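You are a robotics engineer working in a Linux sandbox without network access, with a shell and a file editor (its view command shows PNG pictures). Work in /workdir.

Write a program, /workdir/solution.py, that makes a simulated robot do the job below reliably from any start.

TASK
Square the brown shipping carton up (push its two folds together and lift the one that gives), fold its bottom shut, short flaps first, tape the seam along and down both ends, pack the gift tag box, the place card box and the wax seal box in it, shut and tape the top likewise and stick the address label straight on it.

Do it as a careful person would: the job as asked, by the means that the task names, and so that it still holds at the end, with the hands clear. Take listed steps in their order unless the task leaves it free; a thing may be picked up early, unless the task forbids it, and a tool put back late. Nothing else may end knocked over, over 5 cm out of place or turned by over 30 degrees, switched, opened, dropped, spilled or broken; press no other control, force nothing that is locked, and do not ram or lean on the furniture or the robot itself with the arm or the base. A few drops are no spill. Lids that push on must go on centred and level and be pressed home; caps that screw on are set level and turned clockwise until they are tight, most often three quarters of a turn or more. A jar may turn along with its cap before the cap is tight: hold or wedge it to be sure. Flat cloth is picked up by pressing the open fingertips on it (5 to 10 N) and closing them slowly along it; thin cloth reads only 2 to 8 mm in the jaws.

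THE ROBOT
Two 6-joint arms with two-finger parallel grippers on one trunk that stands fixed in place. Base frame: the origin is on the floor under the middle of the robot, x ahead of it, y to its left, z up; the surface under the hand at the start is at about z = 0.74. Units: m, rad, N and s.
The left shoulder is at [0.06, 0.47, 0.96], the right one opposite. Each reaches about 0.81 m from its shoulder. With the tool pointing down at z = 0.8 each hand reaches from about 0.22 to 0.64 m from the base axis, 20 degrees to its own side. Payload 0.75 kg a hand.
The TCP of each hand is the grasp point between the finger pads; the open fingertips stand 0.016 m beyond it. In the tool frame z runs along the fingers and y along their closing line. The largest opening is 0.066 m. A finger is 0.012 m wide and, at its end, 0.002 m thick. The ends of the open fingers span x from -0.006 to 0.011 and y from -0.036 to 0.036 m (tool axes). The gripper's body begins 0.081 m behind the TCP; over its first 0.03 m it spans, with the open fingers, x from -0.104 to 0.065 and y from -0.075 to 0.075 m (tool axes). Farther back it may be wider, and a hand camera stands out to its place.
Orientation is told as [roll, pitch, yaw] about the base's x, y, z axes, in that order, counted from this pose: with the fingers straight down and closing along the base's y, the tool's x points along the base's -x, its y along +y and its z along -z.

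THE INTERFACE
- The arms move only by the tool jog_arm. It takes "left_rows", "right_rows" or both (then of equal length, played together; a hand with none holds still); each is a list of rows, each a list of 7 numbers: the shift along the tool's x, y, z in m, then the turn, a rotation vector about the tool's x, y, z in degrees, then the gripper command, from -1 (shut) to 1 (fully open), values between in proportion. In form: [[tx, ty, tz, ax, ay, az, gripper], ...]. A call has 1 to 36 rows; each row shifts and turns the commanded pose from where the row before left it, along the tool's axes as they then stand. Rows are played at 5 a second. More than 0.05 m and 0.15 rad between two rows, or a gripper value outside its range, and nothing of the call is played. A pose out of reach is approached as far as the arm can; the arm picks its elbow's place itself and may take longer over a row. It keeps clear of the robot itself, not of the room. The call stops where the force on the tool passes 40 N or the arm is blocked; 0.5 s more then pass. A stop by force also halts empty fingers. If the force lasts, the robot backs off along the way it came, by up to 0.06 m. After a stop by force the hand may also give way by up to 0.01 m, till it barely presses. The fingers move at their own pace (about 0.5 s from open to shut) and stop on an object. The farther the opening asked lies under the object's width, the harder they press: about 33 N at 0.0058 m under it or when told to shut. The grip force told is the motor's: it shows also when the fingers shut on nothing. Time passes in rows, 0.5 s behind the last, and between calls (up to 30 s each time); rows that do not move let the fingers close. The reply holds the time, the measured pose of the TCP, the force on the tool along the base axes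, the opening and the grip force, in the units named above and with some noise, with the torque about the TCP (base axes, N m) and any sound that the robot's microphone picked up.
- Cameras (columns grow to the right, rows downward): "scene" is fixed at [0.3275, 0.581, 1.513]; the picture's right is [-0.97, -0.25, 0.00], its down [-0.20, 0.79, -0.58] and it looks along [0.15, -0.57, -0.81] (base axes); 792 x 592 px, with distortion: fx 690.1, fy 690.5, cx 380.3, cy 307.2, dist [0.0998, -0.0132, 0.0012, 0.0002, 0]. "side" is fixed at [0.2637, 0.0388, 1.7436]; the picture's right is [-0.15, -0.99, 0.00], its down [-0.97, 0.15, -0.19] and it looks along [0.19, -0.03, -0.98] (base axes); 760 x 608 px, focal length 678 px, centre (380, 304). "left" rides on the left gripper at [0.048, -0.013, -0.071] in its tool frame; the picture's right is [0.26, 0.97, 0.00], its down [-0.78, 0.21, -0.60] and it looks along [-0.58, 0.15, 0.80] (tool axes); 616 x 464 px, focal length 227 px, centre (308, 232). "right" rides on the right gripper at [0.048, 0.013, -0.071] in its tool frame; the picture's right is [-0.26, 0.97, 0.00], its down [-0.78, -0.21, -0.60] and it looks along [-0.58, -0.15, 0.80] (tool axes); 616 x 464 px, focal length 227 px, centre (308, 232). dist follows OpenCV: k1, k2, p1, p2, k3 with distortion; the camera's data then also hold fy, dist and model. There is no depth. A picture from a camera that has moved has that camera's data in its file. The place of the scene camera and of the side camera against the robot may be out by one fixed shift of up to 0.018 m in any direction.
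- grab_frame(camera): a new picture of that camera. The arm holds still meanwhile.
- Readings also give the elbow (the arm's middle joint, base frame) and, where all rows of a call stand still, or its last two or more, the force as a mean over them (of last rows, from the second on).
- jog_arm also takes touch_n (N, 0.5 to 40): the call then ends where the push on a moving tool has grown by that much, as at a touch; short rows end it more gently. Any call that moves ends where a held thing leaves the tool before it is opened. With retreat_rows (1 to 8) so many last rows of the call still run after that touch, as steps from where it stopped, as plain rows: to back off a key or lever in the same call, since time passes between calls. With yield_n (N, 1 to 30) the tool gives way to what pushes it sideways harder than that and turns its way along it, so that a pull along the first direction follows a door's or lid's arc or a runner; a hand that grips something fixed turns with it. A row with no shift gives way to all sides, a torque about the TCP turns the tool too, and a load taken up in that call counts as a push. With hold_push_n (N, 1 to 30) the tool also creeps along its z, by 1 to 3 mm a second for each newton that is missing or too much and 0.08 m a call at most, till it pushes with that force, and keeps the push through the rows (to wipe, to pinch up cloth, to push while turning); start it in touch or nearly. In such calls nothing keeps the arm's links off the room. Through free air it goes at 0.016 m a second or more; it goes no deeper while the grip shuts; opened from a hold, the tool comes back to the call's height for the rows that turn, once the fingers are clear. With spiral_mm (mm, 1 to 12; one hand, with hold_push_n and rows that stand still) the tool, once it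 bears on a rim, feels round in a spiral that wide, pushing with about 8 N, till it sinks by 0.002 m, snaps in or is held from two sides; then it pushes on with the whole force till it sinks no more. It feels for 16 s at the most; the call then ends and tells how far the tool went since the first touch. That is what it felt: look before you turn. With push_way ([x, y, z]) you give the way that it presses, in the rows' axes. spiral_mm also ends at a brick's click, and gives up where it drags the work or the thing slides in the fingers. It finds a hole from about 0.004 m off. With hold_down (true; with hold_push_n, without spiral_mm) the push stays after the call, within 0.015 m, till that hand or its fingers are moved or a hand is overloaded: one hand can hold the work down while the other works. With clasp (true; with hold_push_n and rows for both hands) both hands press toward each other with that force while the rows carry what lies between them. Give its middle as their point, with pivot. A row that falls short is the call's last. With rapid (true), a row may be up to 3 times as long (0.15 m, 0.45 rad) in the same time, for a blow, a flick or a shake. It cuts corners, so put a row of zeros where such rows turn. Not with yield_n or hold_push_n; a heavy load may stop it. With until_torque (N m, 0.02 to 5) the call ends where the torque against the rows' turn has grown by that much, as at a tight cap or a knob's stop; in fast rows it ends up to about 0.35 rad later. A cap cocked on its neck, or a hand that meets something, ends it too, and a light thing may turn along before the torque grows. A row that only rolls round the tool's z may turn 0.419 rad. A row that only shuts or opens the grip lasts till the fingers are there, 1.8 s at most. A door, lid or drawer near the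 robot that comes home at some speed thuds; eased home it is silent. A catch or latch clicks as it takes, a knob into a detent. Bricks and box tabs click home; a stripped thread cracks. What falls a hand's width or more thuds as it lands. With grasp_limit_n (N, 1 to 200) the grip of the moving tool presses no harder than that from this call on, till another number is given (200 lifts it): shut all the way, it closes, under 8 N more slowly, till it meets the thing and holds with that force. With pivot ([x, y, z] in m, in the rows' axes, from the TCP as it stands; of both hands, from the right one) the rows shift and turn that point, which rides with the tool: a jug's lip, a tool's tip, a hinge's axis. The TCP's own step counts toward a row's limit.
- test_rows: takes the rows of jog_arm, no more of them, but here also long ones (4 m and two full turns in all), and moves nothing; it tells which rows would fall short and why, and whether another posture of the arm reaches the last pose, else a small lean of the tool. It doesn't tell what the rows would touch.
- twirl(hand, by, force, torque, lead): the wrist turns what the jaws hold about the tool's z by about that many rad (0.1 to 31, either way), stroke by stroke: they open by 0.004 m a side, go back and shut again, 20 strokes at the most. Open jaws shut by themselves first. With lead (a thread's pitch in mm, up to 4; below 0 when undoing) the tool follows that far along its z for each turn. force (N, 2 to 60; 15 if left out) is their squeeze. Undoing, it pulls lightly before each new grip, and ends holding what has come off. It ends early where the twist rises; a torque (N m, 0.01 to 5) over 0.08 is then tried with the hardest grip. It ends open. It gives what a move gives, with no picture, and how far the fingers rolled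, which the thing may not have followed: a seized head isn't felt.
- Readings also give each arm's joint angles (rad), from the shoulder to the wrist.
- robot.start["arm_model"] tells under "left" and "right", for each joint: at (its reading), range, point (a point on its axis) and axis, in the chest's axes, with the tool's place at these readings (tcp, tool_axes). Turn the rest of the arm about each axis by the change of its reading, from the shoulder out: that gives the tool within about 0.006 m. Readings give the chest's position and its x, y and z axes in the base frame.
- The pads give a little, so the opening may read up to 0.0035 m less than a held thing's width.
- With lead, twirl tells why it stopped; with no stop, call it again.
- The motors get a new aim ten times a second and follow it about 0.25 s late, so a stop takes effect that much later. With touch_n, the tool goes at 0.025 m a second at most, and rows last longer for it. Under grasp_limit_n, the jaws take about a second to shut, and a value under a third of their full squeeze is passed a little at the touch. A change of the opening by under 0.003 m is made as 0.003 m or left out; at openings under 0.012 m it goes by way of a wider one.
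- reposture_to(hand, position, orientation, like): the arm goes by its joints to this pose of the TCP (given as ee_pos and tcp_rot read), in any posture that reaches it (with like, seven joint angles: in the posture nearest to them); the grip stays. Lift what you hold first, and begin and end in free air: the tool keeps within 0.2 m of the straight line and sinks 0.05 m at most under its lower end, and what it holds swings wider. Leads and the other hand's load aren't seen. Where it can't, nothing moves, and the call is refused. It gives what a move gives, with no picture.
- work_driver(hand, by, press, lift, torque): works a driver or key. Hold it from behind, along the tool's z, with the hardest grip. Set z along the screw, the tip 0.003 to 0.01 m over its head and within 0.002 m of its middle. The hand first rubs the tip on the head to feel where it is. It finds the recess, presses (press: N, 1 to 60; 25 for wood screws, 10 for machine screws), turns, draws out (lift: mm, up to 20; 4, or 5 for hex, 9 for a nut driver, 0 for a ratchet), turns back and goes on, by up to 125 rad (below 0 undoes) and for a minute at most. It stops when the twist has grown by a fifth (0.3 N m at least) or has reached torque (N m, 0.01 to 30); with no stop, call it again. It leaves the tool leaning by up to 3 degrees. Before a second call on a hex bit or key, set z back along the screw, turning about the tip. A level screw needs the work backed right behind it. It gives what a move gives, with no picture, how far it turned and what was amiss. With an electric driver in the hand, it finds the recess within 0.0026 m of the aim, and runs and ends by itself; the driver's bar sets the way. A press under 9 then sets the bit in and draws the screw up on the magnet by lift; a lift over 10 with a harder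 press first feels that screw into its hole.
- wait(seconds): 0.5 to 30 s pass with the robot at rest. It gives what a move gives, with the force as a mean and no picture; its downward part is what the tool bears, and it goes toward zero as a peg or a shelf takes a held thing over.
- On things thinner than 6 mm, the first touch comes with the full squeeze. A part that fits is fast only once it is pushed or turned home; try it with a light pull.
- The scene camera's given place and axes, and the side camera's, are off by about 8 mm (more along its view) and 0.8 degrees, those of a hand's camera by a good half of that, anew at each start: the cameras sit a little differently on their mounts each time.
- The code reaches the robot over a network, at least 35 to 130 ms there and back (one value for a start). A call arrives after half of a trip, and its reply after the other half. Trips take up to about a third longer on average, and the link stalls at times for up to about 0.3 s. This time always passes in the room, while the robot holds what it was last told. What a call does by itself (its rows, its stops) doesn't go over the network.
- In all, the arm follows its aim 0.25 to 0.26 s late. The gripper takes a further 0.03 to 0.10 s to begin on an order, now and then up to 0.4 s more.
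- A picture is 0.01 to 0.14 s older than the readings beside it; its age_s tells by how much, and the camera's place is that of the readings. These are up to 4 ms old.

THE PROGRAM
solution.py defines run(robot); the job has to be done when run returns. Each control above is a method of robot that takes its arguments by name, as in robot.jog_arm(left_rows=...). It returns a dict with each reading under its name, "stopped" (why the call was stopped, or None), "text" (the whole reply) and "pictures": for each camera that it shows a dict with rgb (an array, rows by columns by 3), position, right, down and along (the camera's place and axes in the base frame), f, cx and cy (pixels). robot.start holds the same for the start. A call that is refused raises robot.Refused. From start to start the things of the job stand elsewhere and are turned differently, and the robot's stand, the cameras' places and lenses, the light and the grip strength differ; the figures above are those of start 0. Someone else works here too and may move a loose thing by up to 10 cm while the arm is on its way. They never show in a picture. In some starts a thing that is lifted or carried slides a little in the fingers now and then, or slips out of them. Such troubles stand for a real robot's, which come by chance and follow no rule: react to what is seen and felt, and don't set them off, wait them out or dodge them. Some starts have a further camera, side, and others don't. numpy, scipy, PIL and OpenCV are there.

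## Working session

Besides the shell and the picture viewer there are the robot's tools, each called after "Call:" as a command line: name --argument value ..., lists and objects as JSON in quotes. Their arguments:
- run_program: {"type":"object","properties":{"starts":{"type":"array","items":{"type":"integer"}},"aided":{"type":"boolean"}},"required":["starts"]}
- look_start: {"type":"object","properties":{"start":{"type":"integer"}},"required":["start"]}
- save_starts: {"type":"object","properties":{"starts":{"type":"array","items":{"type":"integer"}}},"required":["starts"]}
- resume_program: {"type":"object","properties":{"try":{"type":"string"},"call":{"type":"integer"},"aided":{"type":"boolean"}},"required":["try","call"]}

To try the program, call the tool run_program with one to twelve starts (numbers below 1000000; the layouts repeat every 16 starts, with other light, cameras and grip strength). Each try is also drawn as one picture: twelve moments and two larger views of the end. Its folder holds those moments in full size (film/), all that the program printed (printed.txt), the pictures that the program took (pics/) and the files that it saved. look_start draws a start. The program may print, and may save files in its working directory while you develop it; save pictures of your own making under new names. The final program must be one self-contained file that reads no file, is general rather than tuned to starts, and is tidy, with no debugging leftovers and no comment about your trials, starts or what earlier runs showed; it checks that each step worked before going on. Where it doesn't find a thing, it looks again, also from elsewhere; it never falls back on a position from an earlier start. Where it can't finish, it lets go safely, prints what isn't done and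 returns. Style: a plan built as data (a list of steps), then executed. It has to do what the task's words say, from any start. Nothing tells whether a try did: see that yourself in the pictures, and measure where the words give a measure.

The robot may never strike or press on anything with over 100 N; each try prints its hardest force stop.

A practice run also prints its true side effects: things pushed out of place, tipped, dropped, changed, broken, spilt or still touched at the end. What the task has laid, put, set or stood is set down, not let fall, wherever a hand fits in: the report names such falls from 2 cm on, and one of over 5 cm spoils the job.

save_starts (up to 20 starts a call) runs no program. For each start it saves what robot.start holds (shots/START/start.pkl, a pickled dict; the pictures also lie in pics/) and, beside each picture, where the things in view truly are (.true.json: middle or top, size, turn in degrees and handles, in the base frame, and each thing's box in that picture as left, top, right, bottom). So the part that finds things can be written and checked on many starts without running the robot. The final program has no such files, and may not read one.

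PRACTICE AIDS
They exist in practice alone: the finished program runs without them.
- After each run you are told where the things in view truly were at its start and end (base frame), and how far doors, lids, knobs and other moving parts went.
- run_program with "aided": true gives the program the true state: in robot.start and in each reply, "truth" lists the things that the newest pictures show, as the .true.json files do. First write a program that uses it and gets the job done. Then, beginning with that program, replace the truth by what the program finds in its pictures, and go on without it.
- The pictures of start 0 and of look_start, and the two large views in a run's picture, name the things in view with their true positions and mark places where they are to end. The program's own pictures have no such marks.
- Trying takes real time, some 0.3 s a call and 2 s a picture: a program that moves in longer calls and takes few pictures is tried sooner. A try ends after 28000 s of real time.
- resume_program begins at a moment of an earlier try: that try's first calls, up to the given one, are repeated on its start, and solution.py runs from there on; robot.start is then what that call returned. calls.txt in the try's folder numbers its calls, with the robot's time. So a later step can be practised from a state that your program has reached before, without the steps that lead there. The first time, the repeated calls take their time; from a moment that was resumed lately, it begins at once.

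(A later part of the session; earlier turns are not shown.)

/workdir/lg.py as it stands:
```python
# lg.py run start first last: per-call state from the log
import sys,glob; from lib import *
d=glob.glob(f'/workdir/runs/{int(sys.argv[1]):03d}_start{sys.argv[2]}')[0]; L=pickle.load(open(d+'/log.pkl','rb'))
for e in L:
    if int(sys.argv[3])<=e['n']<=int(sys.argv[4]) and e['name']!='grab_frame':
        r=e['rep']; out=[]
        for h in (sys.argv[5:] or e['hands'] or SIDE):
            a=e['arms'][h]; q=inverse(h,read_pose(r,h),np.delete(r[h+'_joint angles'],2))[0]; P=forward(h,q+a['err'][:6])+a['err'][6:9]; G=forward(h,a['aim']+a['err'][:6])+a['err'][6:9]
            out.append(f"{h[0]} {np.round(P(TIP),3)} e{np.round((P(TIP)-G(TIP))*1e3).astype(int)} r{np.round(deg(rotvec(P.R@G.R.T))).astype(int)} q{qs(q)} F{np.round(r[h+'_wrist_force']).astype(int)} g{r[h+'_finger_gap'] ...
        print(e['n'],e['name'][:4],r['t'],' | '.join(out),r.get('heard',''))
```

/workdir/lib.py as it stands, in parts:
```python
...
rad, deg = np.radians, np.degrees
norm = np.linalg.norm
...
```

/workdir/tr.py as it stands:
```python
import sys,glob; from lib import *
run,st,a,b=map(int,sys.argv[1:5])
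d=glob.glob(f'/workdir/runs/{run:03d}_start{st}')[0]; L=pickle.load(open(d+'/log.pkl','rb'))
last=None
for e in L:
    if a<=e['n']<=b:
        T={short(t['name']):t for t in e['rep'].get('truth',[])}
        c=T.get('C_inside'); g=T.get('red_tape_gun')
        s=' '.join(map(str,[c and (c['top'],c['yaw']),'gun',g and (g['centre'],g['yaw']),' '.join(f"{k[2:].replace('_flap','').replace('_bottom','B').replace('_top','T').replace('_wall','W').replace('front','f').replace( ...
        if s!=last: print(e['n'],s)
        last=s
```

```bash
cd /workdir; sed -n '/--- 7/,/--- 8/p' runs/097_start97/out.txt | cut -c1-220; python3 lg.py 97 97 220 230 left | cut -c1-220; ls runs/097_start103 runs/097_start103/film
```

```text
--- 7 tape the bottom [call 184 t=288.0]
[184]   best_site [0.481 0.108] -65 gain 2.5
[191]   spot upturned [0.4627 0.0716] [-66.9  89.7  42.6  87.9  42.2  87.7] s=0.71 d=[-0.  0.]
[205]   best_site [0.481 0.066] -70 gain 2.9
[215]   spot upturned [0.4816 0.066 ] [-69.6  90.2  43.2  88.   43.3  87.9] s=0.79 d=[1. 0.]
[222]   spot tape gun [0.6951 0.4502 0.769 ] -90.2 s=0.67 d=[ 0. -0.]
[227] STOP stopped in row 5 (left hand): the force on the tool passed its limit at 40 N (the readings are from after the 
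[227] TROUBLE a move was cut short: stopped in row 5 (left hand): the force on the tool passed its limit at 40 N (the readings are from after the stop); the commanded pose is now the measured one @play:534<glide:546<move
[235]   spot upturned [0.4815 0.0658] [-69.5  89.9  43.3  87.9  43.4  87.7] s=0.71 d=[-0. -0.]
[235]   best_site [0.481 0.108] -65 gain 1.5
[239]   check_hold [-0.0824 -0.0276  0.0007] [0. 1. 0.] gap 0.0219 s=0.51
[239]   gun_legs askew 2.0
[247]   spot upturned [0.4814 0.0658] [-69.4  89.8  43.3  87.9  43.   87.7] s=0.82 d=[-0. -0.]
[252]   gun_legs askew 2.0
[256]   >> ['heard: rip, rip, rip, rip']
[259]   >> ['heard: rip, rip, rip, rip']
[262]   >> ['heard: rip']
[263]   >> ['heard: rip']
[267]   >> ['heard: snap']
[273]   check_hold [-0.0834 -0.0276  0.0014] [0.  1.7 0. ] gap 0.0221 s=0.45
[287]   spot upturned [0.4806 0.0639] [-69.9  89.9  90.2  90.   89.7  90. ] s=0.69 d=[-1. -2.]
[287]   tape_shares [1. 1. 1.] tails [60, 40]
--- 8 tip the carton over [call 287 t=460.1]
223 jog_ 348.6 l [0.667 0.522 0.789] e[-1  0  0] r[0 0 0] q[ -16   54   61   41   60 -134] F[-12  -4   3] g46.5 
224 jog_ 349.4 l [0.67  0.522 0.79 ] e[2 0 1] r[ 0 -1  0] q[ -16   54   61   42   59 -134] F[-5  0  3] g46.5 
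225 jog_ 350.6 l [0.67  0.522 0.756] e[ 3 -1  3] r[ 0 -1  0] q[ -16   57   61   43   56 -137] F[-6 -2  2] g46.5 
226 jog_ 352.6 l [0.673 0.523 0.76 ] e[5 0 6] r[ 0 -1  1] q[ -16   57   61   44   56 -137] F[5 3 7] g21.9 
227 jog_ 354.1 l [0.65  0.517 0.767] e[  71    3 -250] r[-1  4  0] q[ -16   55   63   41   61 -133] F[-12  -3   0] g21.9 
228 jog_ 355.3 l [0.646 0.538 0.815] e[ 7  0 10] r[ 0 -2  0] q[ -18   49   64   41   64 -133] F[ 18   5 -11] g21.9 
229 jog_ 356.9 l [0.624 0.535 0.886] e[ 5 -1 11] r[ 0 -2  0] q[ -19   39   70   39   68 -130] F[17  5 -7] g21.9 
230 jog_ 361.0 l [0.296 0.236 1.124] e[-5 -3 -6] r[ 1 -2  0] q[ 49 -20  99  -4  76   6] F[-1  0 -4] g21.9 
runs/097_start103:
calls.txt
ck_0.pkl
ck_1.pkl
ck_10.pkl
ck_11.pkl
ck_12.pkl
ck_13.pkl
ck_14.pkl
ck_15.pkl
ck_2.pkl
ck_3.pkl
ck_4.pkl
ck_5.pkl
ck_6.pkl
ck_7.pkl
ck_8.pkl
ck_9.pkl
film
film.png
im
log.pkl
out.txt
pics
printed.txt
solution.py

runs/097_start103/film:
00_0s.png
01_61s.png
02_101s.png
03_183s.png
04_265s.png
05_382s.png
06_424s.png
07_485s.png
08_533s.png
09_628s.png
10_704s.png
11_728s.png
```

```bash
cd /workdir; cat src/c_rig.py
```

```text
# ---------------------------------------------------------------- moving the arms

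LAG = rad(vec(0.1, 0.8, 0.48, 0.25, 0.27, 0.2))         # how far friction keeps each joint behind its command
DROOP = rad(vec(0, 0.21, 0.3, 1.6, 1.6, 1.6))           # how far each joint sinks for 1 N m of the arm's own weight
GIVE = rad(vec(0.76, 0.18, 0.16, 0.85, 0.16, 3.0))      # how far each joint gives to 1 N m from outside
STRETCHED = vec(-9, -9, CRANK + 0.1, -9, -9, -9)
ERROR_SPREAD = np.r_[rad(vec(0.8, 0.5, 0.5, 3, 2, 3)), 0.012, 0.012, 0.002, [0.0035] * 3, [rad(0.5)] * 3]


def read_pose(reply, hand):
    return Pose(reply[hand + "_ee_pos"], Rotation.from_euler("xyz", reply[hand + "_tcp_rot"]).as_matrix() @ DOWN)


def grip_for(opening):
    return float(np.clip((opening - 0.002) / 0.032 - 1, -1, 1))


def tips_at(point, R):
    """The pose of the TCP that puts the middle of the fingertips at a point."""
    return Pose(point - R @ TIP, R)


class Arm:
    """One arm: how its true pose differs from its readings, and what to command to reach a true pose."""

    def __init__(self, hand, start):
        self.hand, self.side = hand, SIDE[hand]
        self.error = np.zeros(15)                       # joint offsets, shift of the base, shift and turn of the camera
        self.sightings = []
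        self.command = read_pose(start, hand)
        self.mount = self.command.inv() @ camera_pose(start["pictures"][hand])
        self.read(start)
        self.aim = self.q.copy()                        # the joint readings that the last row was meant to give
        self.trend, self.bias, self.adrift = np.zeros(6), np.zeros(6), False
        self.grip, self.push, self.point = 1.0, np.zeros(3), TIP
        self.carried, self.hold, self.pinching = None, Pose(), False
        self.taken = None                               # the hand's pose as it took the thing, from where that lay
        self.held, self.load = [], (0.0, np.zeros(3))   # the blocks of what it carries; their mass and its place

    def read(self, reply):
        rough = np.delete(reply[self.hand + "_joint angles"], 2)
        self.q = inverse(self.hand, read_pose(reply, self.hand), rough)[0]
        self.opening = reply[self.hand + "_finger_gap"]
        self.force = vec(*reply[self.hand + "_wrist_force"])

    def true(self, q, error=None):
        error = self.error if error is None else error
        return forward(self.hand, q + error[:6]) + error[6:9]

    def eye(self, error=None):
        error = self.error if error is None else error
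        return Pose(self.mount.p + error[9:12], rot(error[12:]) @ self.mount.R)

    @property
    def pose(self):
        return self.true(self.q)

    @property
    def goal(self):
        return self.true(self.aim).pushing(self.push)

    @property
    def miss(self):
        return self.pose(self.point) - self.goal(self.point)

    def postures(self, pose, near, margin=0.06):
        """The joint readings that give a true pose, the nearest to `near` first."""
        found = [q - self.error[:6] for q in inverse(self.hand, pose + -self.error[6:9], near + self.error[:6])]
        return [q for q in found if (q > Q_LOW + margin).all() and (q < Q_HIGH - margin).all() and q[2] > CRANK + 0.15]

    def trace(self, path, q):
        """The joint readings along a path of true poses from q on, or None where the arm can't follow it."""
        track = [q]
        for pose in path:
            found = self.postures(pose, track[-1])
            if not found or np.abs(found[0] - track[-1]).max() > 1.5:
                return None
            track.append(found[0])
        return track[1:]

    def bend(self, path, point, slacks):
        """Smooth joint readings, clear of the joints' ends and of a straight wrist, that keep a point of the hand on a path
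        of poses and let the hand's axes give way where they must; slacks are the matrices of how far they may turn.
        Returns them and the worst turn, as a multiple of the slack."""
        count, weights, best = len(path), np.linalg.inv(slacks), (None, np.inf)
        smooth = np.kron(np.diff(np.eye(count), axis=0), np.eye(6)) / 0.35
        for q in inverse(self.hand, path[count // 2], self.aim):
            track, low, high = np.tile(q, (count, 1)), np.maximum(Q_LOW + 0.11, STRETCHED + 0.5), Q_HIGH - 0.2
            (low if q[4] > 0 else high)[4] = 0.2 * np.sign(q[4])
            for _ in range(30):
                outside = np.clip(track, low, high) - track
                normal = smooth.T @ smooth + np.diag(1e3 * (outside != 0).ravel() + 1.0)
                pull, misses = 1e3 * outside.ravel() - smooth.T @ smooth @ track.ravel(), []
                for k, (pose, weight) in enumerate(zip(path, weights)):
                    points, axes, tcp = chain(self.hand, track[k] + self.error[:6])
                    rates = np.vstack([np.cross(axes, tcp(point) - points).T / 0.001, weight @ axes.T])
                    misses.append(np.r_[(pose(point) - tcp(point) - self.error[6:9]) / 0.001, weight @ rotvec(pose.R @ tcp.R.T)])
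                    normal[6 * k:6 * k + 6, 6 * k:6 * k + 6] += rates.T @ rates
                    pull[6 * k:6 * k + 6] += rates.T @ misses[-1]
                step = np.linalg.solve(normal, pull).reshape(count, 6)
                track = track + step / np.maximum(1, np.abs(step).max(1, keepdims=True) / 0.25)
                if np.abs(step).max() < 0.004:
                    break
            best = min(best, (track, np.abs(misses).max()), key=lambda b: b[1])
        return best

    def ease(self, q):
        """How far, in rad, the arm is from its joints' ends, from full stretch and from a straight wrist."""
        ends = np.minimum(q - Q_LOW, Q_HIGH - q).min(-1)
        return np.min([ends, 0.6 * (q[..., 2] - CRANK - 0.1), np.abs(q[..., 4]), np.abs(q[..., 4] + self.error[4])], 0)

    def sag(self, q):
        """How far the joints give under the arm's own weight, the load and the push that is asked for."""
        points, axes, tcp = chain(self.hand, q)

        def torque(at, force, joints=6):
            return (np.cross(at - points, force) * axes).sum(1) * (np.arange(6) < joints)

        weight = -9.81 * EZ
        own = torque(points[2], 0.7 * weight, 2) + torque(points[3], 0.5 * weight, 3) + torque(tcp((-0.015, 0, -0.12)), 0.3 * weight)
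        return DROOP * own + GIVE * (torque(tcp(self.load[1]), self.load[0] * weight) - torque(tcp(self.point), self.push)) + self.bias

    def ask(self, q):
        """What to command for the joints to come to rest at q."""
        self.trend = np.clip(self.trend + (q - self.aim) / rad(0.12), -1, 1)
        return np.clip(q - self.sag(q) + LAG * self.trend, np.maximum(Q_LOW + 0.01, STRETCHED), Q_HIGH - 0.01)

    def row(self, q, push):
        self.push = push
        command = forward(self.hand, self.ask(q))
        step = self.command.inv() @ command
        shift, turn = step.p, rotvec(step.R)
        shift, turn = shift * min(1, 0.0495 / (norm(shift) + 1e-12)), turn * min(1, 0.149 / (norm(turn) + 1e-12))
        self.command, self.aim = self.command @ Pose(shift, rot(turn)), q
        return [float(x) for x in (*shift, *deg(turn), self.grip)]

    def calibrate(self, q, pose, information):
        """Takes in one sighting of the camera's true pose at the joint readings q."""
        floor = np.diag([0.0005 ** 2] * 3 + [0.002 ** 2] * 3)
        weight = np.linalg.cholesky(np.linalg.inv(np.linalg.inv(information) + floor)).T
        self.sightings.append((q, pose, weight))

        def misses(x):
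            out = []
            for q, seen, weight in self.sightings:
                eye = self.true(q, x * ERROR_SPREAD) @ self.eye(x * ERROR_SPREAD)
                out.append(weight @ np.r_[seen.p - eye.p, rotvec(seen.R @ eye.R.T)])
            return np.concatenate(out)

        fit = least_squares(lambda x: np.r_[misses(x), x], self.error / ERROR_SPREAD, loss="soft_l1", f_scale=2.0)
        self.error = fit.x * ERROR_SPREAD
        return np.abs(misses(fit.x)).max()


class Rig:
    """Both arms and all cameras, in the frame in which the mat lies where it was first seen."""

    def __init__(self, robot):
        self.robot, self.reply = robot, robot.start
        self.arms = {hand: Arm(hand, robot.start) for hand in SIDE}
        self.left, self.right = self.arms["left"], self.arms["right"]
        self.fixed = {name: camera_pose(p) for name, p in robot.start["pictures"].items() if name not in SIDE}
        self.white = {name: vec(5.45, 0, 0.02) for name in robot.start["pictures"]}
        self.mat = None

    def call(self, control, **arguments):
        self.reply = getattr(self.robot, control)(**arguments)
        for arm in self.arms.values():
            arm.read(self.reply)
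        return self.reply

    def look(self, name):
        picture = self.robot.grab_frame(camera=name)["pictures"][name]
        if name in self.fixed:
            return View(name, picture, self.fixed[name], self.white[name])
        arm = self.arms[name]
        q = inverse(name, camera_pose(picture) @ arm.mount.inv(), arm.q)[0]
        view = View(name, picture, arm.true(q) @ arm.eye(), self.white[name])
        view.q = q
        return view

    def play(self, tracks, **options):
        """Plays tracks ({arm: [(q, push), ...]}) together, a row for each entry."""
        count = max(len(track) for track in tracks.values())
        for first in range(0, count, 36):
            rows = {arm.hand + "_rows": [arm.row(*track[min(k, len(track) - 1)]) for k in range(first, min(count, first + 36))]
                    for arm, track in tracks.items()}
            reply = self.call("jog_arm", **rows, **options)
            if reply["stopped"] or "out of reach" in reply["text"]:
                for arm in tracks:
                    arm.aim, arm.push, arm.adrift = arm.q.copy(), np.zeros(3), True
                    arm.command = forward(arm.hand, arm.q if reply["stopped"] else arm.ask(arm.q))
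                raise Trouble("a move was cut short: " + (reply["stopped"] or "out of reach"))

    def glide(self, tracks, speed=np.inf, **options):
        """Plays tracks together, with more rows between their entries where one would be too long or too fast."""
        fine = {arm: [] for arm in tracks}
        for k in range(max(len(track) for track in tracks.values())):
            ends = {arm: (fine[arm][-1] if k else (arm.aim, arm.push), track[min(k, len(track) - 1)]) for arm, track in tracks.items()}
            marks = np.linspace(0, 1, 2 + int(max(np.abs(b[0] - a[0]).max() for a, b in ends.values()) / 0.1))
            rows = np.r_[0, np.cumsum(np.max([rows_needed(arm, a, b, marks, speed) for arm, (a, b) in ends.items()], 0) + 1e-6)]
            for t in np.interp(np.linspace(0, rows[-1], int(rows[-1] - 1e-3) + 2)[1:], rows, marks):
                for arm, (a, b) in ends.items():
                    fine[arm].append((a[0] + (b[0] - a[0]) * t, a[1] + (b[1] - a[1]) * t))
        self.play(fine, **options)

    def move(self, goals, speed=0.2, **options):
        """Straight lines through one or more true poses ({arm: pose or [pose, ...]}), the hands keeping pace."""
        goals = {arm: [arm.goal] + (goal if isinstance(goal, list) else [goal]) for arm, goal in goals.items()}
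        paths = {arm: [] for arm in goals}
        for k in range(1, max(len(goal) for goal in goals.values())):
            ends = {arm: (goal[min(k - 1, len(goal) - 1)], goal[min(k, len(goal) - 1)]) for arm, goal in goals.items()}
            parts = max(1, *(int(np.ceil(max(d, a / 4) * 5 / speed - 1e-6)) for d, a in (p.gap(q) for p, q in ends.values())))
            for arm, (a, b) in ends.items():
                paths[arm] += [a.toward(b, (j + 1) / parts) for j in range(parts)]
        tracks = {arm: arm.trace(path, arm.aim) for arm, path in paths.items()}
        if None in tracks.values():
            raise Trouble("a hand can't follow its path")
        self.glide({arm: list(zip(tracks[arm], (pose.push for pose in paths[arm]))) for arm in paths}, **options)

    def swing(self, routes):
        """Goes by the joints through free air ({arm: [q, ...]})."""
        self.glide({arm: [(q, np.zeros(3)) for q in route] for arm, route in routes.items()})

    def sync(self, arm, q):
        """Goes by the joints to q, and leaves the commanded pose known exactly."""
        arm.push = np.zeros(3)
        command = forward(arm.hand, arm.ask(q))
        try:
            self.call("reposture_to", hand=arm.hand, position=command.p.tolist(), like=np.insert(q, 2, 0).tolist(),
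                      orientation=Rotation.from_matrix(command.R @ DOWN).as_euler("xyz").tolist())
            arm.command, arm.aim, arm.adrift = command, q, False
        except self.robot.Refused:
            self.swing({arm: [q]})

    def stay(self, arms, rows=1, **options):
        self.play({arm: [(arm.aim, arm.push)] * rows for arm in arms}, **options)

    def settle(self, *arms):
        """In free air: learns by how much the joints have missed their aim, and makes up for it."""
        for arm in arms:
            miss = arm.q - arm.aim
            arm.bias += miss * np.where(miss * arm.trend < 0, 1.0, 0.7)
            arm.trend = np.where(np.abs(miss) > rad(0.15), -np.sign(miss), arm.trend)
        self.stay(arms)

    def grip(self, arm, opening, rows=3, **options):
        arm.grip = grip_for(opening)
        self.stay([arm], rows, **options)


def rows_needed(arm, a, b, marks, speed):
    """How many rows a straight move of the joints takes from mark to mark. Near full stretch the joints' friction reads
    as a great force, so the arm has to rise and fold slowly there."""
    qs, rows = a[0] + (b[0] - a[0]) * marks[:, None], []
    poses, step = [forward(arm.hand, q) for q in qs], qs[1] - qs[0]
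    for q, here, there in zip(qs, poses, poses[1:]):
        distance, turn = here.gap(there)
        pace = max(norm(there(arm.point) - here(arm.point)), turn / 4) * 5 / speed
        folding = max(step[2], -2 * step[1]) / (0.01 * np.exp(max(0, q[2] + step[2] / 2 - 0.76) / 0.14))
        rows.append(max(distance / 0.044, turn / 0.135, pace, folding, np.abs(step).max() / 0.25, norm(b[1] - a[1]) * marks[1] / 5))
    return rows


# ---------------------------------------------------------------- calibration

# camera's place from the mat's middle (y to the hand's own side), height over the table, and the wrist's roll
SIGHTINGS = [(-0.13, 0.22, 0.36, 0.6), (-0.04, 0.14, 0.27, 2.3), (-0.17, 0.05, 0.27, 1.2), (-0.2, 0.15, 0.24, -0.8),
             (-0.02, 0.25, 0.30, -1.9), (-0.12, 0.1, 0.33, -0.2), (-0.1, 0.2, 0.3, 1.7)]


def parked(arm):
    return vec(0.25, -0.45, 1.75, 0, 1.75, 0.25)


def gaze(arm, eye, target, roll):
    """Joint readings that put the hand's camera at `eye`, looking at `target`, with the wrist rolled about so."""
    poses = [Pose(eye, aim(target - eye, heading(a))) @ arm.eye().inv() for a in np.arange(0, 2 * np.pi, 0.2)]
    found = [q for pose in poses for q in arm.postures(pose, arm.aim, 0.15) if q[2] > 0.55 and q[4] > 0.25 and abs(q[3]) < 1.4]
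    return min(found, key=lambda q: abs(q[5] - roll), default=None)


def calibrate(rig):
    for arm in rig.arms.values():
        rig.sync(arm, parked(arm))
    views = [rig.look(name) for name in rig.fixed]
    rig.mat = find_mat(views)
    if rig.mat is None:
        raise Trouble("the mat is not to be seen")
    for view in views:
        if align_to_mat(view, rig.mat, 0.012, 0.015, (25, 12, 6, 3, 2)) is not None:
            rig.fixed[view.name] = view.pose
        rig.white[view.name] = table_white(view, rig.mat)
    for arm in rig.arms.values():
        for x, y, z, roll in SIGHTINGS:
            q = gaze(arm, rig.mat + vec(x, y * arm.side, z), rig.mat + vec(-0.02, 0.03 * arm.side, 0), roll)
            if q is None:
                continue
            rig.sync(arm, q)
            view = rig.look(arm.hand)
            information = align_to_mat(view, rig.mat, 0.02, 0.06, (45, 25, 12, 6, 3, 2))
            if information is not None and view.grid_marks > 50:
                rig.white[arm.hand] = table_white(view, rig.mat)
                worst = arm.calibrate(view.q, view.pose, information)
                if len(arm.sightings) >= 5 and worst < 4:
                    break
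        rig.sync(arm, parked(arm))
        if len(arm.sightings) < 3:
            raise Trouble(f"the {arm.hand} hand's camera can't be set against the mat")
```

```bash
cd /workdir; python3 gn.py 97 103 389 428 | cut -c1-200; sed -n 155,173p src/z_dev.py; python3 - <<'E'
import pickle
L=pickle.load(open('/workdir/runs/097_start103/log.pkl','rb'))
for e in L:
    if e['n'] in (393,394,428): print(e['n'],e['rep']['text'][:900],'\n')
E
```

```text
390 lean 51 + 0.8 roller read [137  -4  55] true [132  -7  55] axis [-2.  0.] C [0.522, 0.053] -73.0 
391 lean 52 + 0.5 roller read [133   1  51] true [129  -1  52] axis [-2.  0.] C [0.522, 0.053] -73.0 
392 lean 70 + 1.0 roller read [128   1 -44] true [123  -1 -42] axis [-10.  -2.] C [0.522, 0.053] -73.0 
393 lean 70 + -5.0 roller read [104   2 -18] true [118  -1 -13] axis [-3.  0.] C [0.522, 0.053] -73.0 rip, rip, rip
394 lean 69 + -3.6 roller read [109 -10 -16] true [119 -12 -12] axis [-3.  0.] C [0.522, 0.053] -73.0 
395 lean 68 + -2.5 roller read [112 -12 -14] true [119 -15 -12] axis [-3. -0.] C [0.522, 0.053] -73.0 
396 lean 69 + 0.2 roller read [ 96 -22  21] true [ 95 -25  20] axis [-3. -1.] C [0.522, 0.054] -73.0 
397 lean 69 + 0.2 roller read [ 77 -31  92] true [ 76 -33  91] axis [-3. -1.] C [0.522, 0.054] -73.0 snap
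400 lean 58 + 0.2 roller read [ 71 -35 205] true [ 70 -36 205] axis [-4. -3.] C [0.522, 0.054] -73.0 
401 lean 48 + 0.9 roller read [ 45 -42 319] true [ 42 -42 317] axis [-3. -5.] C [0.522, 0.054] -73.0 
402 lean 38 + 0.2 roller read [ -1 -48 423] true [ -2 -48 422] axis [-2. -7.] C [0.522, 0.054] -73.0 
403 lean 27 + 0.2 roller read [-59 -64 506] true [-59 -62 504] axis [-1. -6.] C [0.522, 0.054] -73.0 
404 lean -18 + 0.1 roller read [-186 -152  582] true [-186 -145  587] axis [-11.  44.] C [0.522, 0.054] -73.0 
405 lean 18 + 0.6 roller read [-52 -59 251] true [-49 -60 254] axis [15. 55.] C [0.522, 0.054] -73.0 
411 lean 22 + 0.7 roller read [  7  63 188] true [  6  61 184] axis [27. -0.] C [0.522, 0.054] -73.0 
414 lean 42 + 0.8 roller read [-158    1  163] true [-163    1  164] axis [ 5. -1.] C [0.522, 0.054] -73.0 
425 lean 51 + 1.1 roller read [134  -1  56] true [128  -5  56] axis [-2.  0.] C [0.522, 0.053] -73.0 
426 lean 51 + 0.4 roller read [137  -2  57] true [133  -4  57] axis [-3.  0.] C [0.522, 0.053] -73.0 
427 lean 70 + 1.4 roller read [129   0 -43] true [123  -3 -41] axis [-10.  -2.] C [0.522, 0.054] -73.0 
428 lean 73 + -6.0 roller read [102   2 -43] true [119  -3 -39] axis [-7. -1.] C [0.522, 0.054] -73.0 rip
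    g=TRUTH['red_tape_gun']; L=cell.left; P=L.pose@GUN_HOLD.inv(); c=c or cell.carton
    h=vec(*g['handles'][0])-g['centre']; a=lambda v: deg(np.arctan2(v[2],-v@c.u)); d=a(h)-a(P.R@vec(-0.0934,-0.0173,0))
    roller=vec(*g['centre'])+off+P.R@rot(-rad(d)*EZ)@vec(0.1375,-0.0505,0); loc=lambda p: np.round(c.level.R.T@(p-c.top)*1e3).astype(int)
    print(f'[{NCALL[0]}] {tag} lean',round(a(-P.R[:,0])),'+',round(d,1),'roller',loc(P(ROLLER)),loc(roller),'skew',round(g['yaw']-deg(c.x[2])),'F',np.round(c.level.R.T@L.force),'gap',L.opening,'C',TRUTH['C']['centre'][:2],TRUTH['C']['yaw'])
def qs(q): return np.round(deg(q)).astype(int)
def tails(carton,views):
    out=[]
    for k in (1,-1):
        F=[v for v in views if unit(v.pose.p-carton.top-k*END*carton.u)@(k*carton.u)>0.25]
        out.append(max([sum(agreement([v],is_tape,np.array([carton.top+k*END*carton.u-d*EZ for d in np.arange(0.005,0.08,0.01)]))>0.5)*10 for v in F],default=-1))
    return [int(x) for x in out]
def replay(run,start,last,count=4):
    """The cell and its views as they were at the picture calls that end with call `last`."""
    d=f'/workdir/runs/{run:03d}_start{start}'; L={e['n']:e for e in pickle.load(open(d+'/log.pkl','rb'))}; cell=restore(None,(run,last,start))
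    class R:
        def grab_frame(s,camera):
            n=max(n for n in L if n<=last and L[n]['name']=='grab_frame' and camera in L[n]['cams'])
            return dict(pictures={camera:dict(L[n]['cams'][camera],rgb=cv2.imread(f'{d}/im/{n:03d}_{camera}.png')[...,::-1].copy())})
    cell.robot=R(); return cell
393 t: 639.8
left_ee_pos: [0.4769, -0.0196, 0.9874]
left_tcp_rot: [0.49, 0.682, -2.471]
left_wrist_force: [-2.6, 4.5, -4.0]
left_wrist_torque: [0.07, -0.07, 0.22]
left_finger_gap: 0.0231
left_grip_force: 20.1
left_joint angles: [1.061, 0.794, 0.0, 0.789, -0.744, 1.176, -1.428]
left_elbow: [0.185, 0.2469, 1.128]
right_ee_pos: [0.4243, 0.0733, 0.8471]
right_tcp_rot: [0.153, 1.267, -2.623]
right_wrist_force: [0.1, -1.4, 2.7]
right_wrist_torque: [0.04, 0.44, 0.22]
right_finger_gap: 0.0
right_grip_force: 16.0
right_joint angles: [1.199, 0.929, 0.0, 1.312, -1.798, 0.82, -0.974]
right_elbow: [0.1598, -0.213, 1.0919]
left joints allow a turn about the tool's z of: [1.571, -4.363]
chest position: [-0.0001, -0.0002, 0.9601]
chest axes: [[1.0, 0.0, 0.0], [0.0, 1.0, 0.0001], [0.0, -0.0001, 1.0]]
heard: rip, rip, rip
stops so far: 1, the hardest at 40 N
stopped in row 21 (left hand): the force on the too 

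394 t: 641.4
left_ee_pos: [0.4671, -0.0253, 0.9886]
left_tcp_rot: [0.506, 0.675, -2.459]
left_wrist_force: [-7.8, 14.7, -6.5]
left_wrist_torque: [-0.1, -0.16, 0.02]
left_finger_gap: 0.0226
left_grip_force: 20.4
left_joint angles: [1.08, 0.787, 0.0, 0.799, -0.749, 1.18, -1.4]
left_elbow: [0.1799, 0.2451, 1.1299]
right_ee_pos: [0.4242, 0.0736, 0.8482]
right_tcp_rot: [0.153, 1.271, -2.622]
right_wrist_force: [-1.2, -1.0, 2.2]
right_wrist_torque: [0.04, 0.29, 0.14]
right_finger_gap: 0.0
right_grip_force: 15.7
right_joint angles: [1.199, 0.929, 0.0, 1.311, -1.799, 0.82, -0.974]
right_elbow: [0.1598, -0.213, 1.0919]
left joints allow a turn about the tool's z of: [1.571, -4.363]
chest position: [-0.0001, -0.0002, 0.9601]
chest axes: [[1.0, 0.0, 0.0], [0.0, 1.0, 0.0001], [0.0, -0.0001, 1.0]]
stops so far: 2, the hardest at 40 N
stopped in row 6 (left hand): the force on the tool passed its limit at 

428 t: 728.4
left_ee_pos: [0.4774, -0.0272, 0.9666]
left_tcp_rot: [0.429, 0.719, -2.571]
left_wrist_force: [-1.8, 2.2, -2.2]
left_wrist_torque: [0.12, -0.14, 0.12]
left_finger_gap: 0.0233
left_grip_force: 19.7
left_joint angles: [1.066, 0.834, 0.0, 0.784, -0.754, 1.15, -1.484]
left_elbow: [0.1871, 0.241, 1.1171]
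right_ee_pos: [0.4241, 0.0745, 0.8469]
right_tcp_rot: [0.146, 1.262, -2.634]
right_wrist_force: [-0.5, -1.2, 2.7]
right_wrist_torque: [0.03, 0.42, 0.2]
right_finger_gap: 0.0
right_grip_force: 15.6
right_joint angles: [1.201, 0.932, 0.0, 1.3, -1.778, 0.82, -0.99]
right_elbow: [0.16, -0.2119, 1.091]
left joints allow a turn about the tool's z of: [1.571, -4.538]
chest position: [-0.0001, -0.0002, 0.9601]
chest axes: [[1.0, 0.0, 0.0], [0.0, 1.0, 0.0001], [0.0, -0.0001, 1.0]]
heard: rip
stops so far: 4, the hardest at 40 N
stopped in row 14 (left hand): the force on the tool passed its l 
```

```bash
cd /workdir; cat > st.py <<'E'
# st.py run... : the stretch and the force readings about the start leg of each seam
import sys,glob; from lib import *
for run in sys.argv[1:]:
  for d in sorted(glob.glob(f'/workdir/runs/{int(run):03d}_start*')):
    L=[e for e in pickle.load(open(d+'/log.pkl','rb')) if e['name']!='grab_frame']; out=[]
    for i,e in enumerate(L):
        r=e['rep']
        if 'rip' in r.get('heard','') and 'rip' not in ''.join(x['rep'].get('heard','') for x in L[max(0,i-8):i]) and e['name']=='jog_arm':
            p=L[i-1]['rep']; out.append(f"[{e['n']}] q3={deg(p['left_joint angles'][3]):.0f} F={norm(p['left_wrist_force']):.0f},{norm(L[i-2]['rep']['left_wrist_force']):.0f} end={norm(r['left_wrist_force']):.0f} T={r['t']-p['t']:.1f} g={r['left_grip_force']:.0f}"+(' STOP' if r['stopped'] else ''))
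    print(d.split('/')[-1],' | '.join(out))
E
python3 st.py 93 97
```

```text
093_start100 [213] q3=54 F=20,17 end=11 T=6.8 g=33 | [459] q3=47 F=21,15 end=16 T=7.8 g=33
093_start101 [191] q3=47 F=22,17 end=17 T=7.8 g=22 | [273] q3=45 F=22,16 end=8 T=7.8 g=22 | [532] q3=44 F=22,17 end=12 T=7.8 g=22
093_start103 [172] q3=45 F=23,14 end=19 T=7.9 g=20 | [203] q3=46 F=19,18 end=11 T=8.0 g=20 | [235] q3=46 F=21,16 end=18 T=7.8 g=20
093_start104 [264] q3=46 F=18,19 end=1 T=7.7 g=24 | [296] q3=46 F=19,16 end=3 T=7.8 g=24 | [327] q3=45 F=20,17 end=12 T=8.0 g=24
093_start106 [203] q3=46 F=19,19 end=17 T=8.1 g=22 | [239] q3=43 F=20,16 end=16 T=7.8 g=22 | [275] q3=44 F=20,18 end=12 T=7.8 g=22
093_start107 [194] q3=45 F=21,9 end=19 T=7.8 g=33 | [442] q3=45 F=22,20 end=12 T=7.8 g=33
093_start109 [229] q3=44 F=21,16 end=9 T=7.7 g=21 | [260] q3=45 F=21,18 end=5 T=7.9 g=21 | [524] q3=44 F=11,17 end=18 T=7.8 g=21
093_start110 [187] q3=46 F=22,14 end=17 T=7.8 g=33 | [218] q3=45 F=23,18 end=15 T=7.9 g=33 | [262] q3=44 F=22,17 end=14 T=7.8 g=33
093_start38 [196] q3=44 F=20,17 end=16 T=7.9 g=20 | [494] q3=45 F=19,8 end=5 T=7.8 g=20
093_start96 
093_start97 [281] q3=43 F=13,8 end=2 T=7.9 g=33
093_start99 [219] q3=48 F=21,16 end=13 T=7.8 g=27 | [293] q3=46 F=21,12 end=13 T=7.8 g=27 | [328] q3=45 F=20,15 end=13 T=7.8 g=27
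097_start100 [213] q3=54 F=20,17 end=10 T=7.0 g=33 | [460] q3=47 F=22,17 end=16 T=7.9 g=33
097_start103 [172] q3=45 F=23,17 end=20 T=7.8 g=20 | [393] q3=45 F=23,19 end=7 T=4.8 g=20 STOP | [428] q3=45 F=23,3 end=4 T=3.4 g=20 STOP
097_start104 [181] q3=45 F=18,17 end=16 T=7.8 g=24 | [404] q3=45 F=19,0 end=12 T=7.8 g=24 | [478] q3=45 F=17,20 end=3 T=7.8 g=24
097_start106 [203] q3=45 F=19,10 end=9 T=7.9 g=22 | [446] q3=45 F=19,13 end=10 T=8.0 g=23
097_start110 [187] q3=45 F=22,17 end=8 T=7.9 g=34 | [410] q3=45 F=22,17 end=17 T=7.9 g=33
097_start114 [194] q3=44 F=21,18 end=7 T=7.8 g=23 | [410] q3=45 F=18,19 end=4 T=7.8 g=26
097_start120 [187] q3=45 F=20,19 end=17 T=7.8 g=33 | [434] q3=45 F=17,18 end=13 T=7.8 g=33
097_start127 [213] q3=45 F=23,16 end=12 T=7.8 g=30 | [493] q3=44 F=22,17 end=8 T=8.0 g=30
097_start140 [191] q3=44 F=23,17 end=13 T=7.9 g=21 | [436] q3=46 F=21,7 end=14 T=7.8 g=21
097_start96 [213] q3=44 F=20,14 end=3 T=7.9 g=33 | [459] q3=46 F=19,19 end=14 T=7.8 g=33
097_start97 [256] q3=45 F=20,18 end=16 T=7.8 g=33 | [535] q3=45 F=10,16 end=1 T=7.8 g=33
097_start99 [203] q3=47 F=21,11 end=17 T=7.8 g=27 | [457] q3=45 F=21,15 end=17 T=7.8 g=27
```

```bash
cd /workdir; sed -n '/--- 13/,/--- 15/p' runs/097_start99/out.txt | cut -c1-200; python3 tr.py 97 99 355 395 | cut -c1-200; python3 - <<'E'
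import cv2,glob,numpy as np
ims=[]
for s,n in ((96,243),(99,235)):
    fs=[f for k in range(n-4,n+1) for f in glob.glob(f'/workdir/runs/097_start{s}/im/{k:03d}_*.png') if 'right' in f or 'left' in f]
    print(fs); ims.append(np.hstack([cv2.imread(f) for f in sorted(fs)[:2]]))
cv2.imwrite('/workdir/shots.png',np.vstack(ims))
E
```

```text
--- 13 fold the top's short flaps [call 361 t=528.7]
[368]   spot upright [0.3823 0.0024] [-79.2  90.1   1.9   0.2   0.2  -0.1] s=0.68 d=[1. 6.]
[376]   spot upright [0.3793 0.0028] [-79.5  90.4   1.9  -0.    0.5  -1.2] s=0.59 d=[-3.  0.]
[376] TROUBLE the short flaps have not stayed folded @fold_short_flaps:1860
[381]   spot upright [0.3792 0.0029] [-79.6  90.1   1.9  55.6   0.4  57. ] s=0.57 d=[-0.  0.]
--- 14 fold the top's long flaps [call 381 t=555.4]
[388]   spot upright [0.3797 0.0031] [-79.7  90.3   1.3  55.    0.7  54. ] s=0.61 d=[1. 0.]
[409]   best_site [0.437 0.052] -70 gain 83.8
[419]   spot upright [0.4378 0.0521] [-70.   90.3  40.9  88.   42.2  88. ] s=0.75 d=[1. 0.]
--- 15 tape the top [call 419 t=628.9]
355 None gun None bB=90 bW=90 fB=90 lB=90 lW=90 rB=90 rW=90 
362 None gun None bB=90 bW=90 lB=90 lW=90 rB=90 rW=90 
363 None gun None bB=90 bW=90 fB=90 lB=90 lW=90 rB=90 rW=90 
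366 ([0.377, 0.007, 0.748], -79.0) gun None bW=90 fB=90 lB=90 lW=90 rB=90 rW=90 
369 ([0.377, 0.006, 0.748], -80.0) gun None bW=90 fB=90 lB=90 lT=98 lW=90 rB=90 rT=98 rW=90 
370 ([0.377, 0.006, 0.748], -80.0) gun None bW=90 fB=90 fT=-3 lB=90 lT=98 lW=90 rB=90 rT=98 rW=90 
371 ([0.374, 0.006, 0.748], -79.0) gun None bW=90 fB=90 lB=90 lT=56 lW=90 rB=90 rT=56 rW=90 
372 ([0.374, 0.006, 0.748], -79.0) gun None bW=90 lB=90 lT=56 lW=90 rB=90 rT=56 rW=90 
374 ([0.374, 0.006, 0.748], -79.0) gun None bB=90 bW=90 lT=56 lW=90 rB=90 rT=56 rW=90 
382 ([0.374, 0.006, 0.748], -79.0) gun None bB=90 bW=90 fB=90 lT=56 lW=90 rB=90 rT=56 rW=90 
389 ([0.374, 0.006, 0.748], -79.0) gun None bB=90 bW=90 fB=90 lT=97 lW=90 rB=90 rT=94 rW=90 
390 ([0.374, 0.006, 0.748], -79.0) gun None bB=90 bW=90 fB=90 lB=90 lT=101 rB=90 rT=95 rW=90 
391 ([0.374, 0.006, 0.748], -79.0) gun None bB=90 fB=90 lB=90 lT=101 lW=90 rB=90 rT=94 rW=90 
395 ([0.374, 0.006, 0.748], -79.0) gun None bB=90 fB=90 lB=90 lT=101 lW=90 rB=90 rT=95 rW=90 
['/workdir/runs/097_start96/im/242_left.png', '/workdir/runs/097_start96/im/243_right.png']
['/workdir/runs/097_start99/im/234_left.png', '/workdir/runs/097_start99/im/235_right.png']
```

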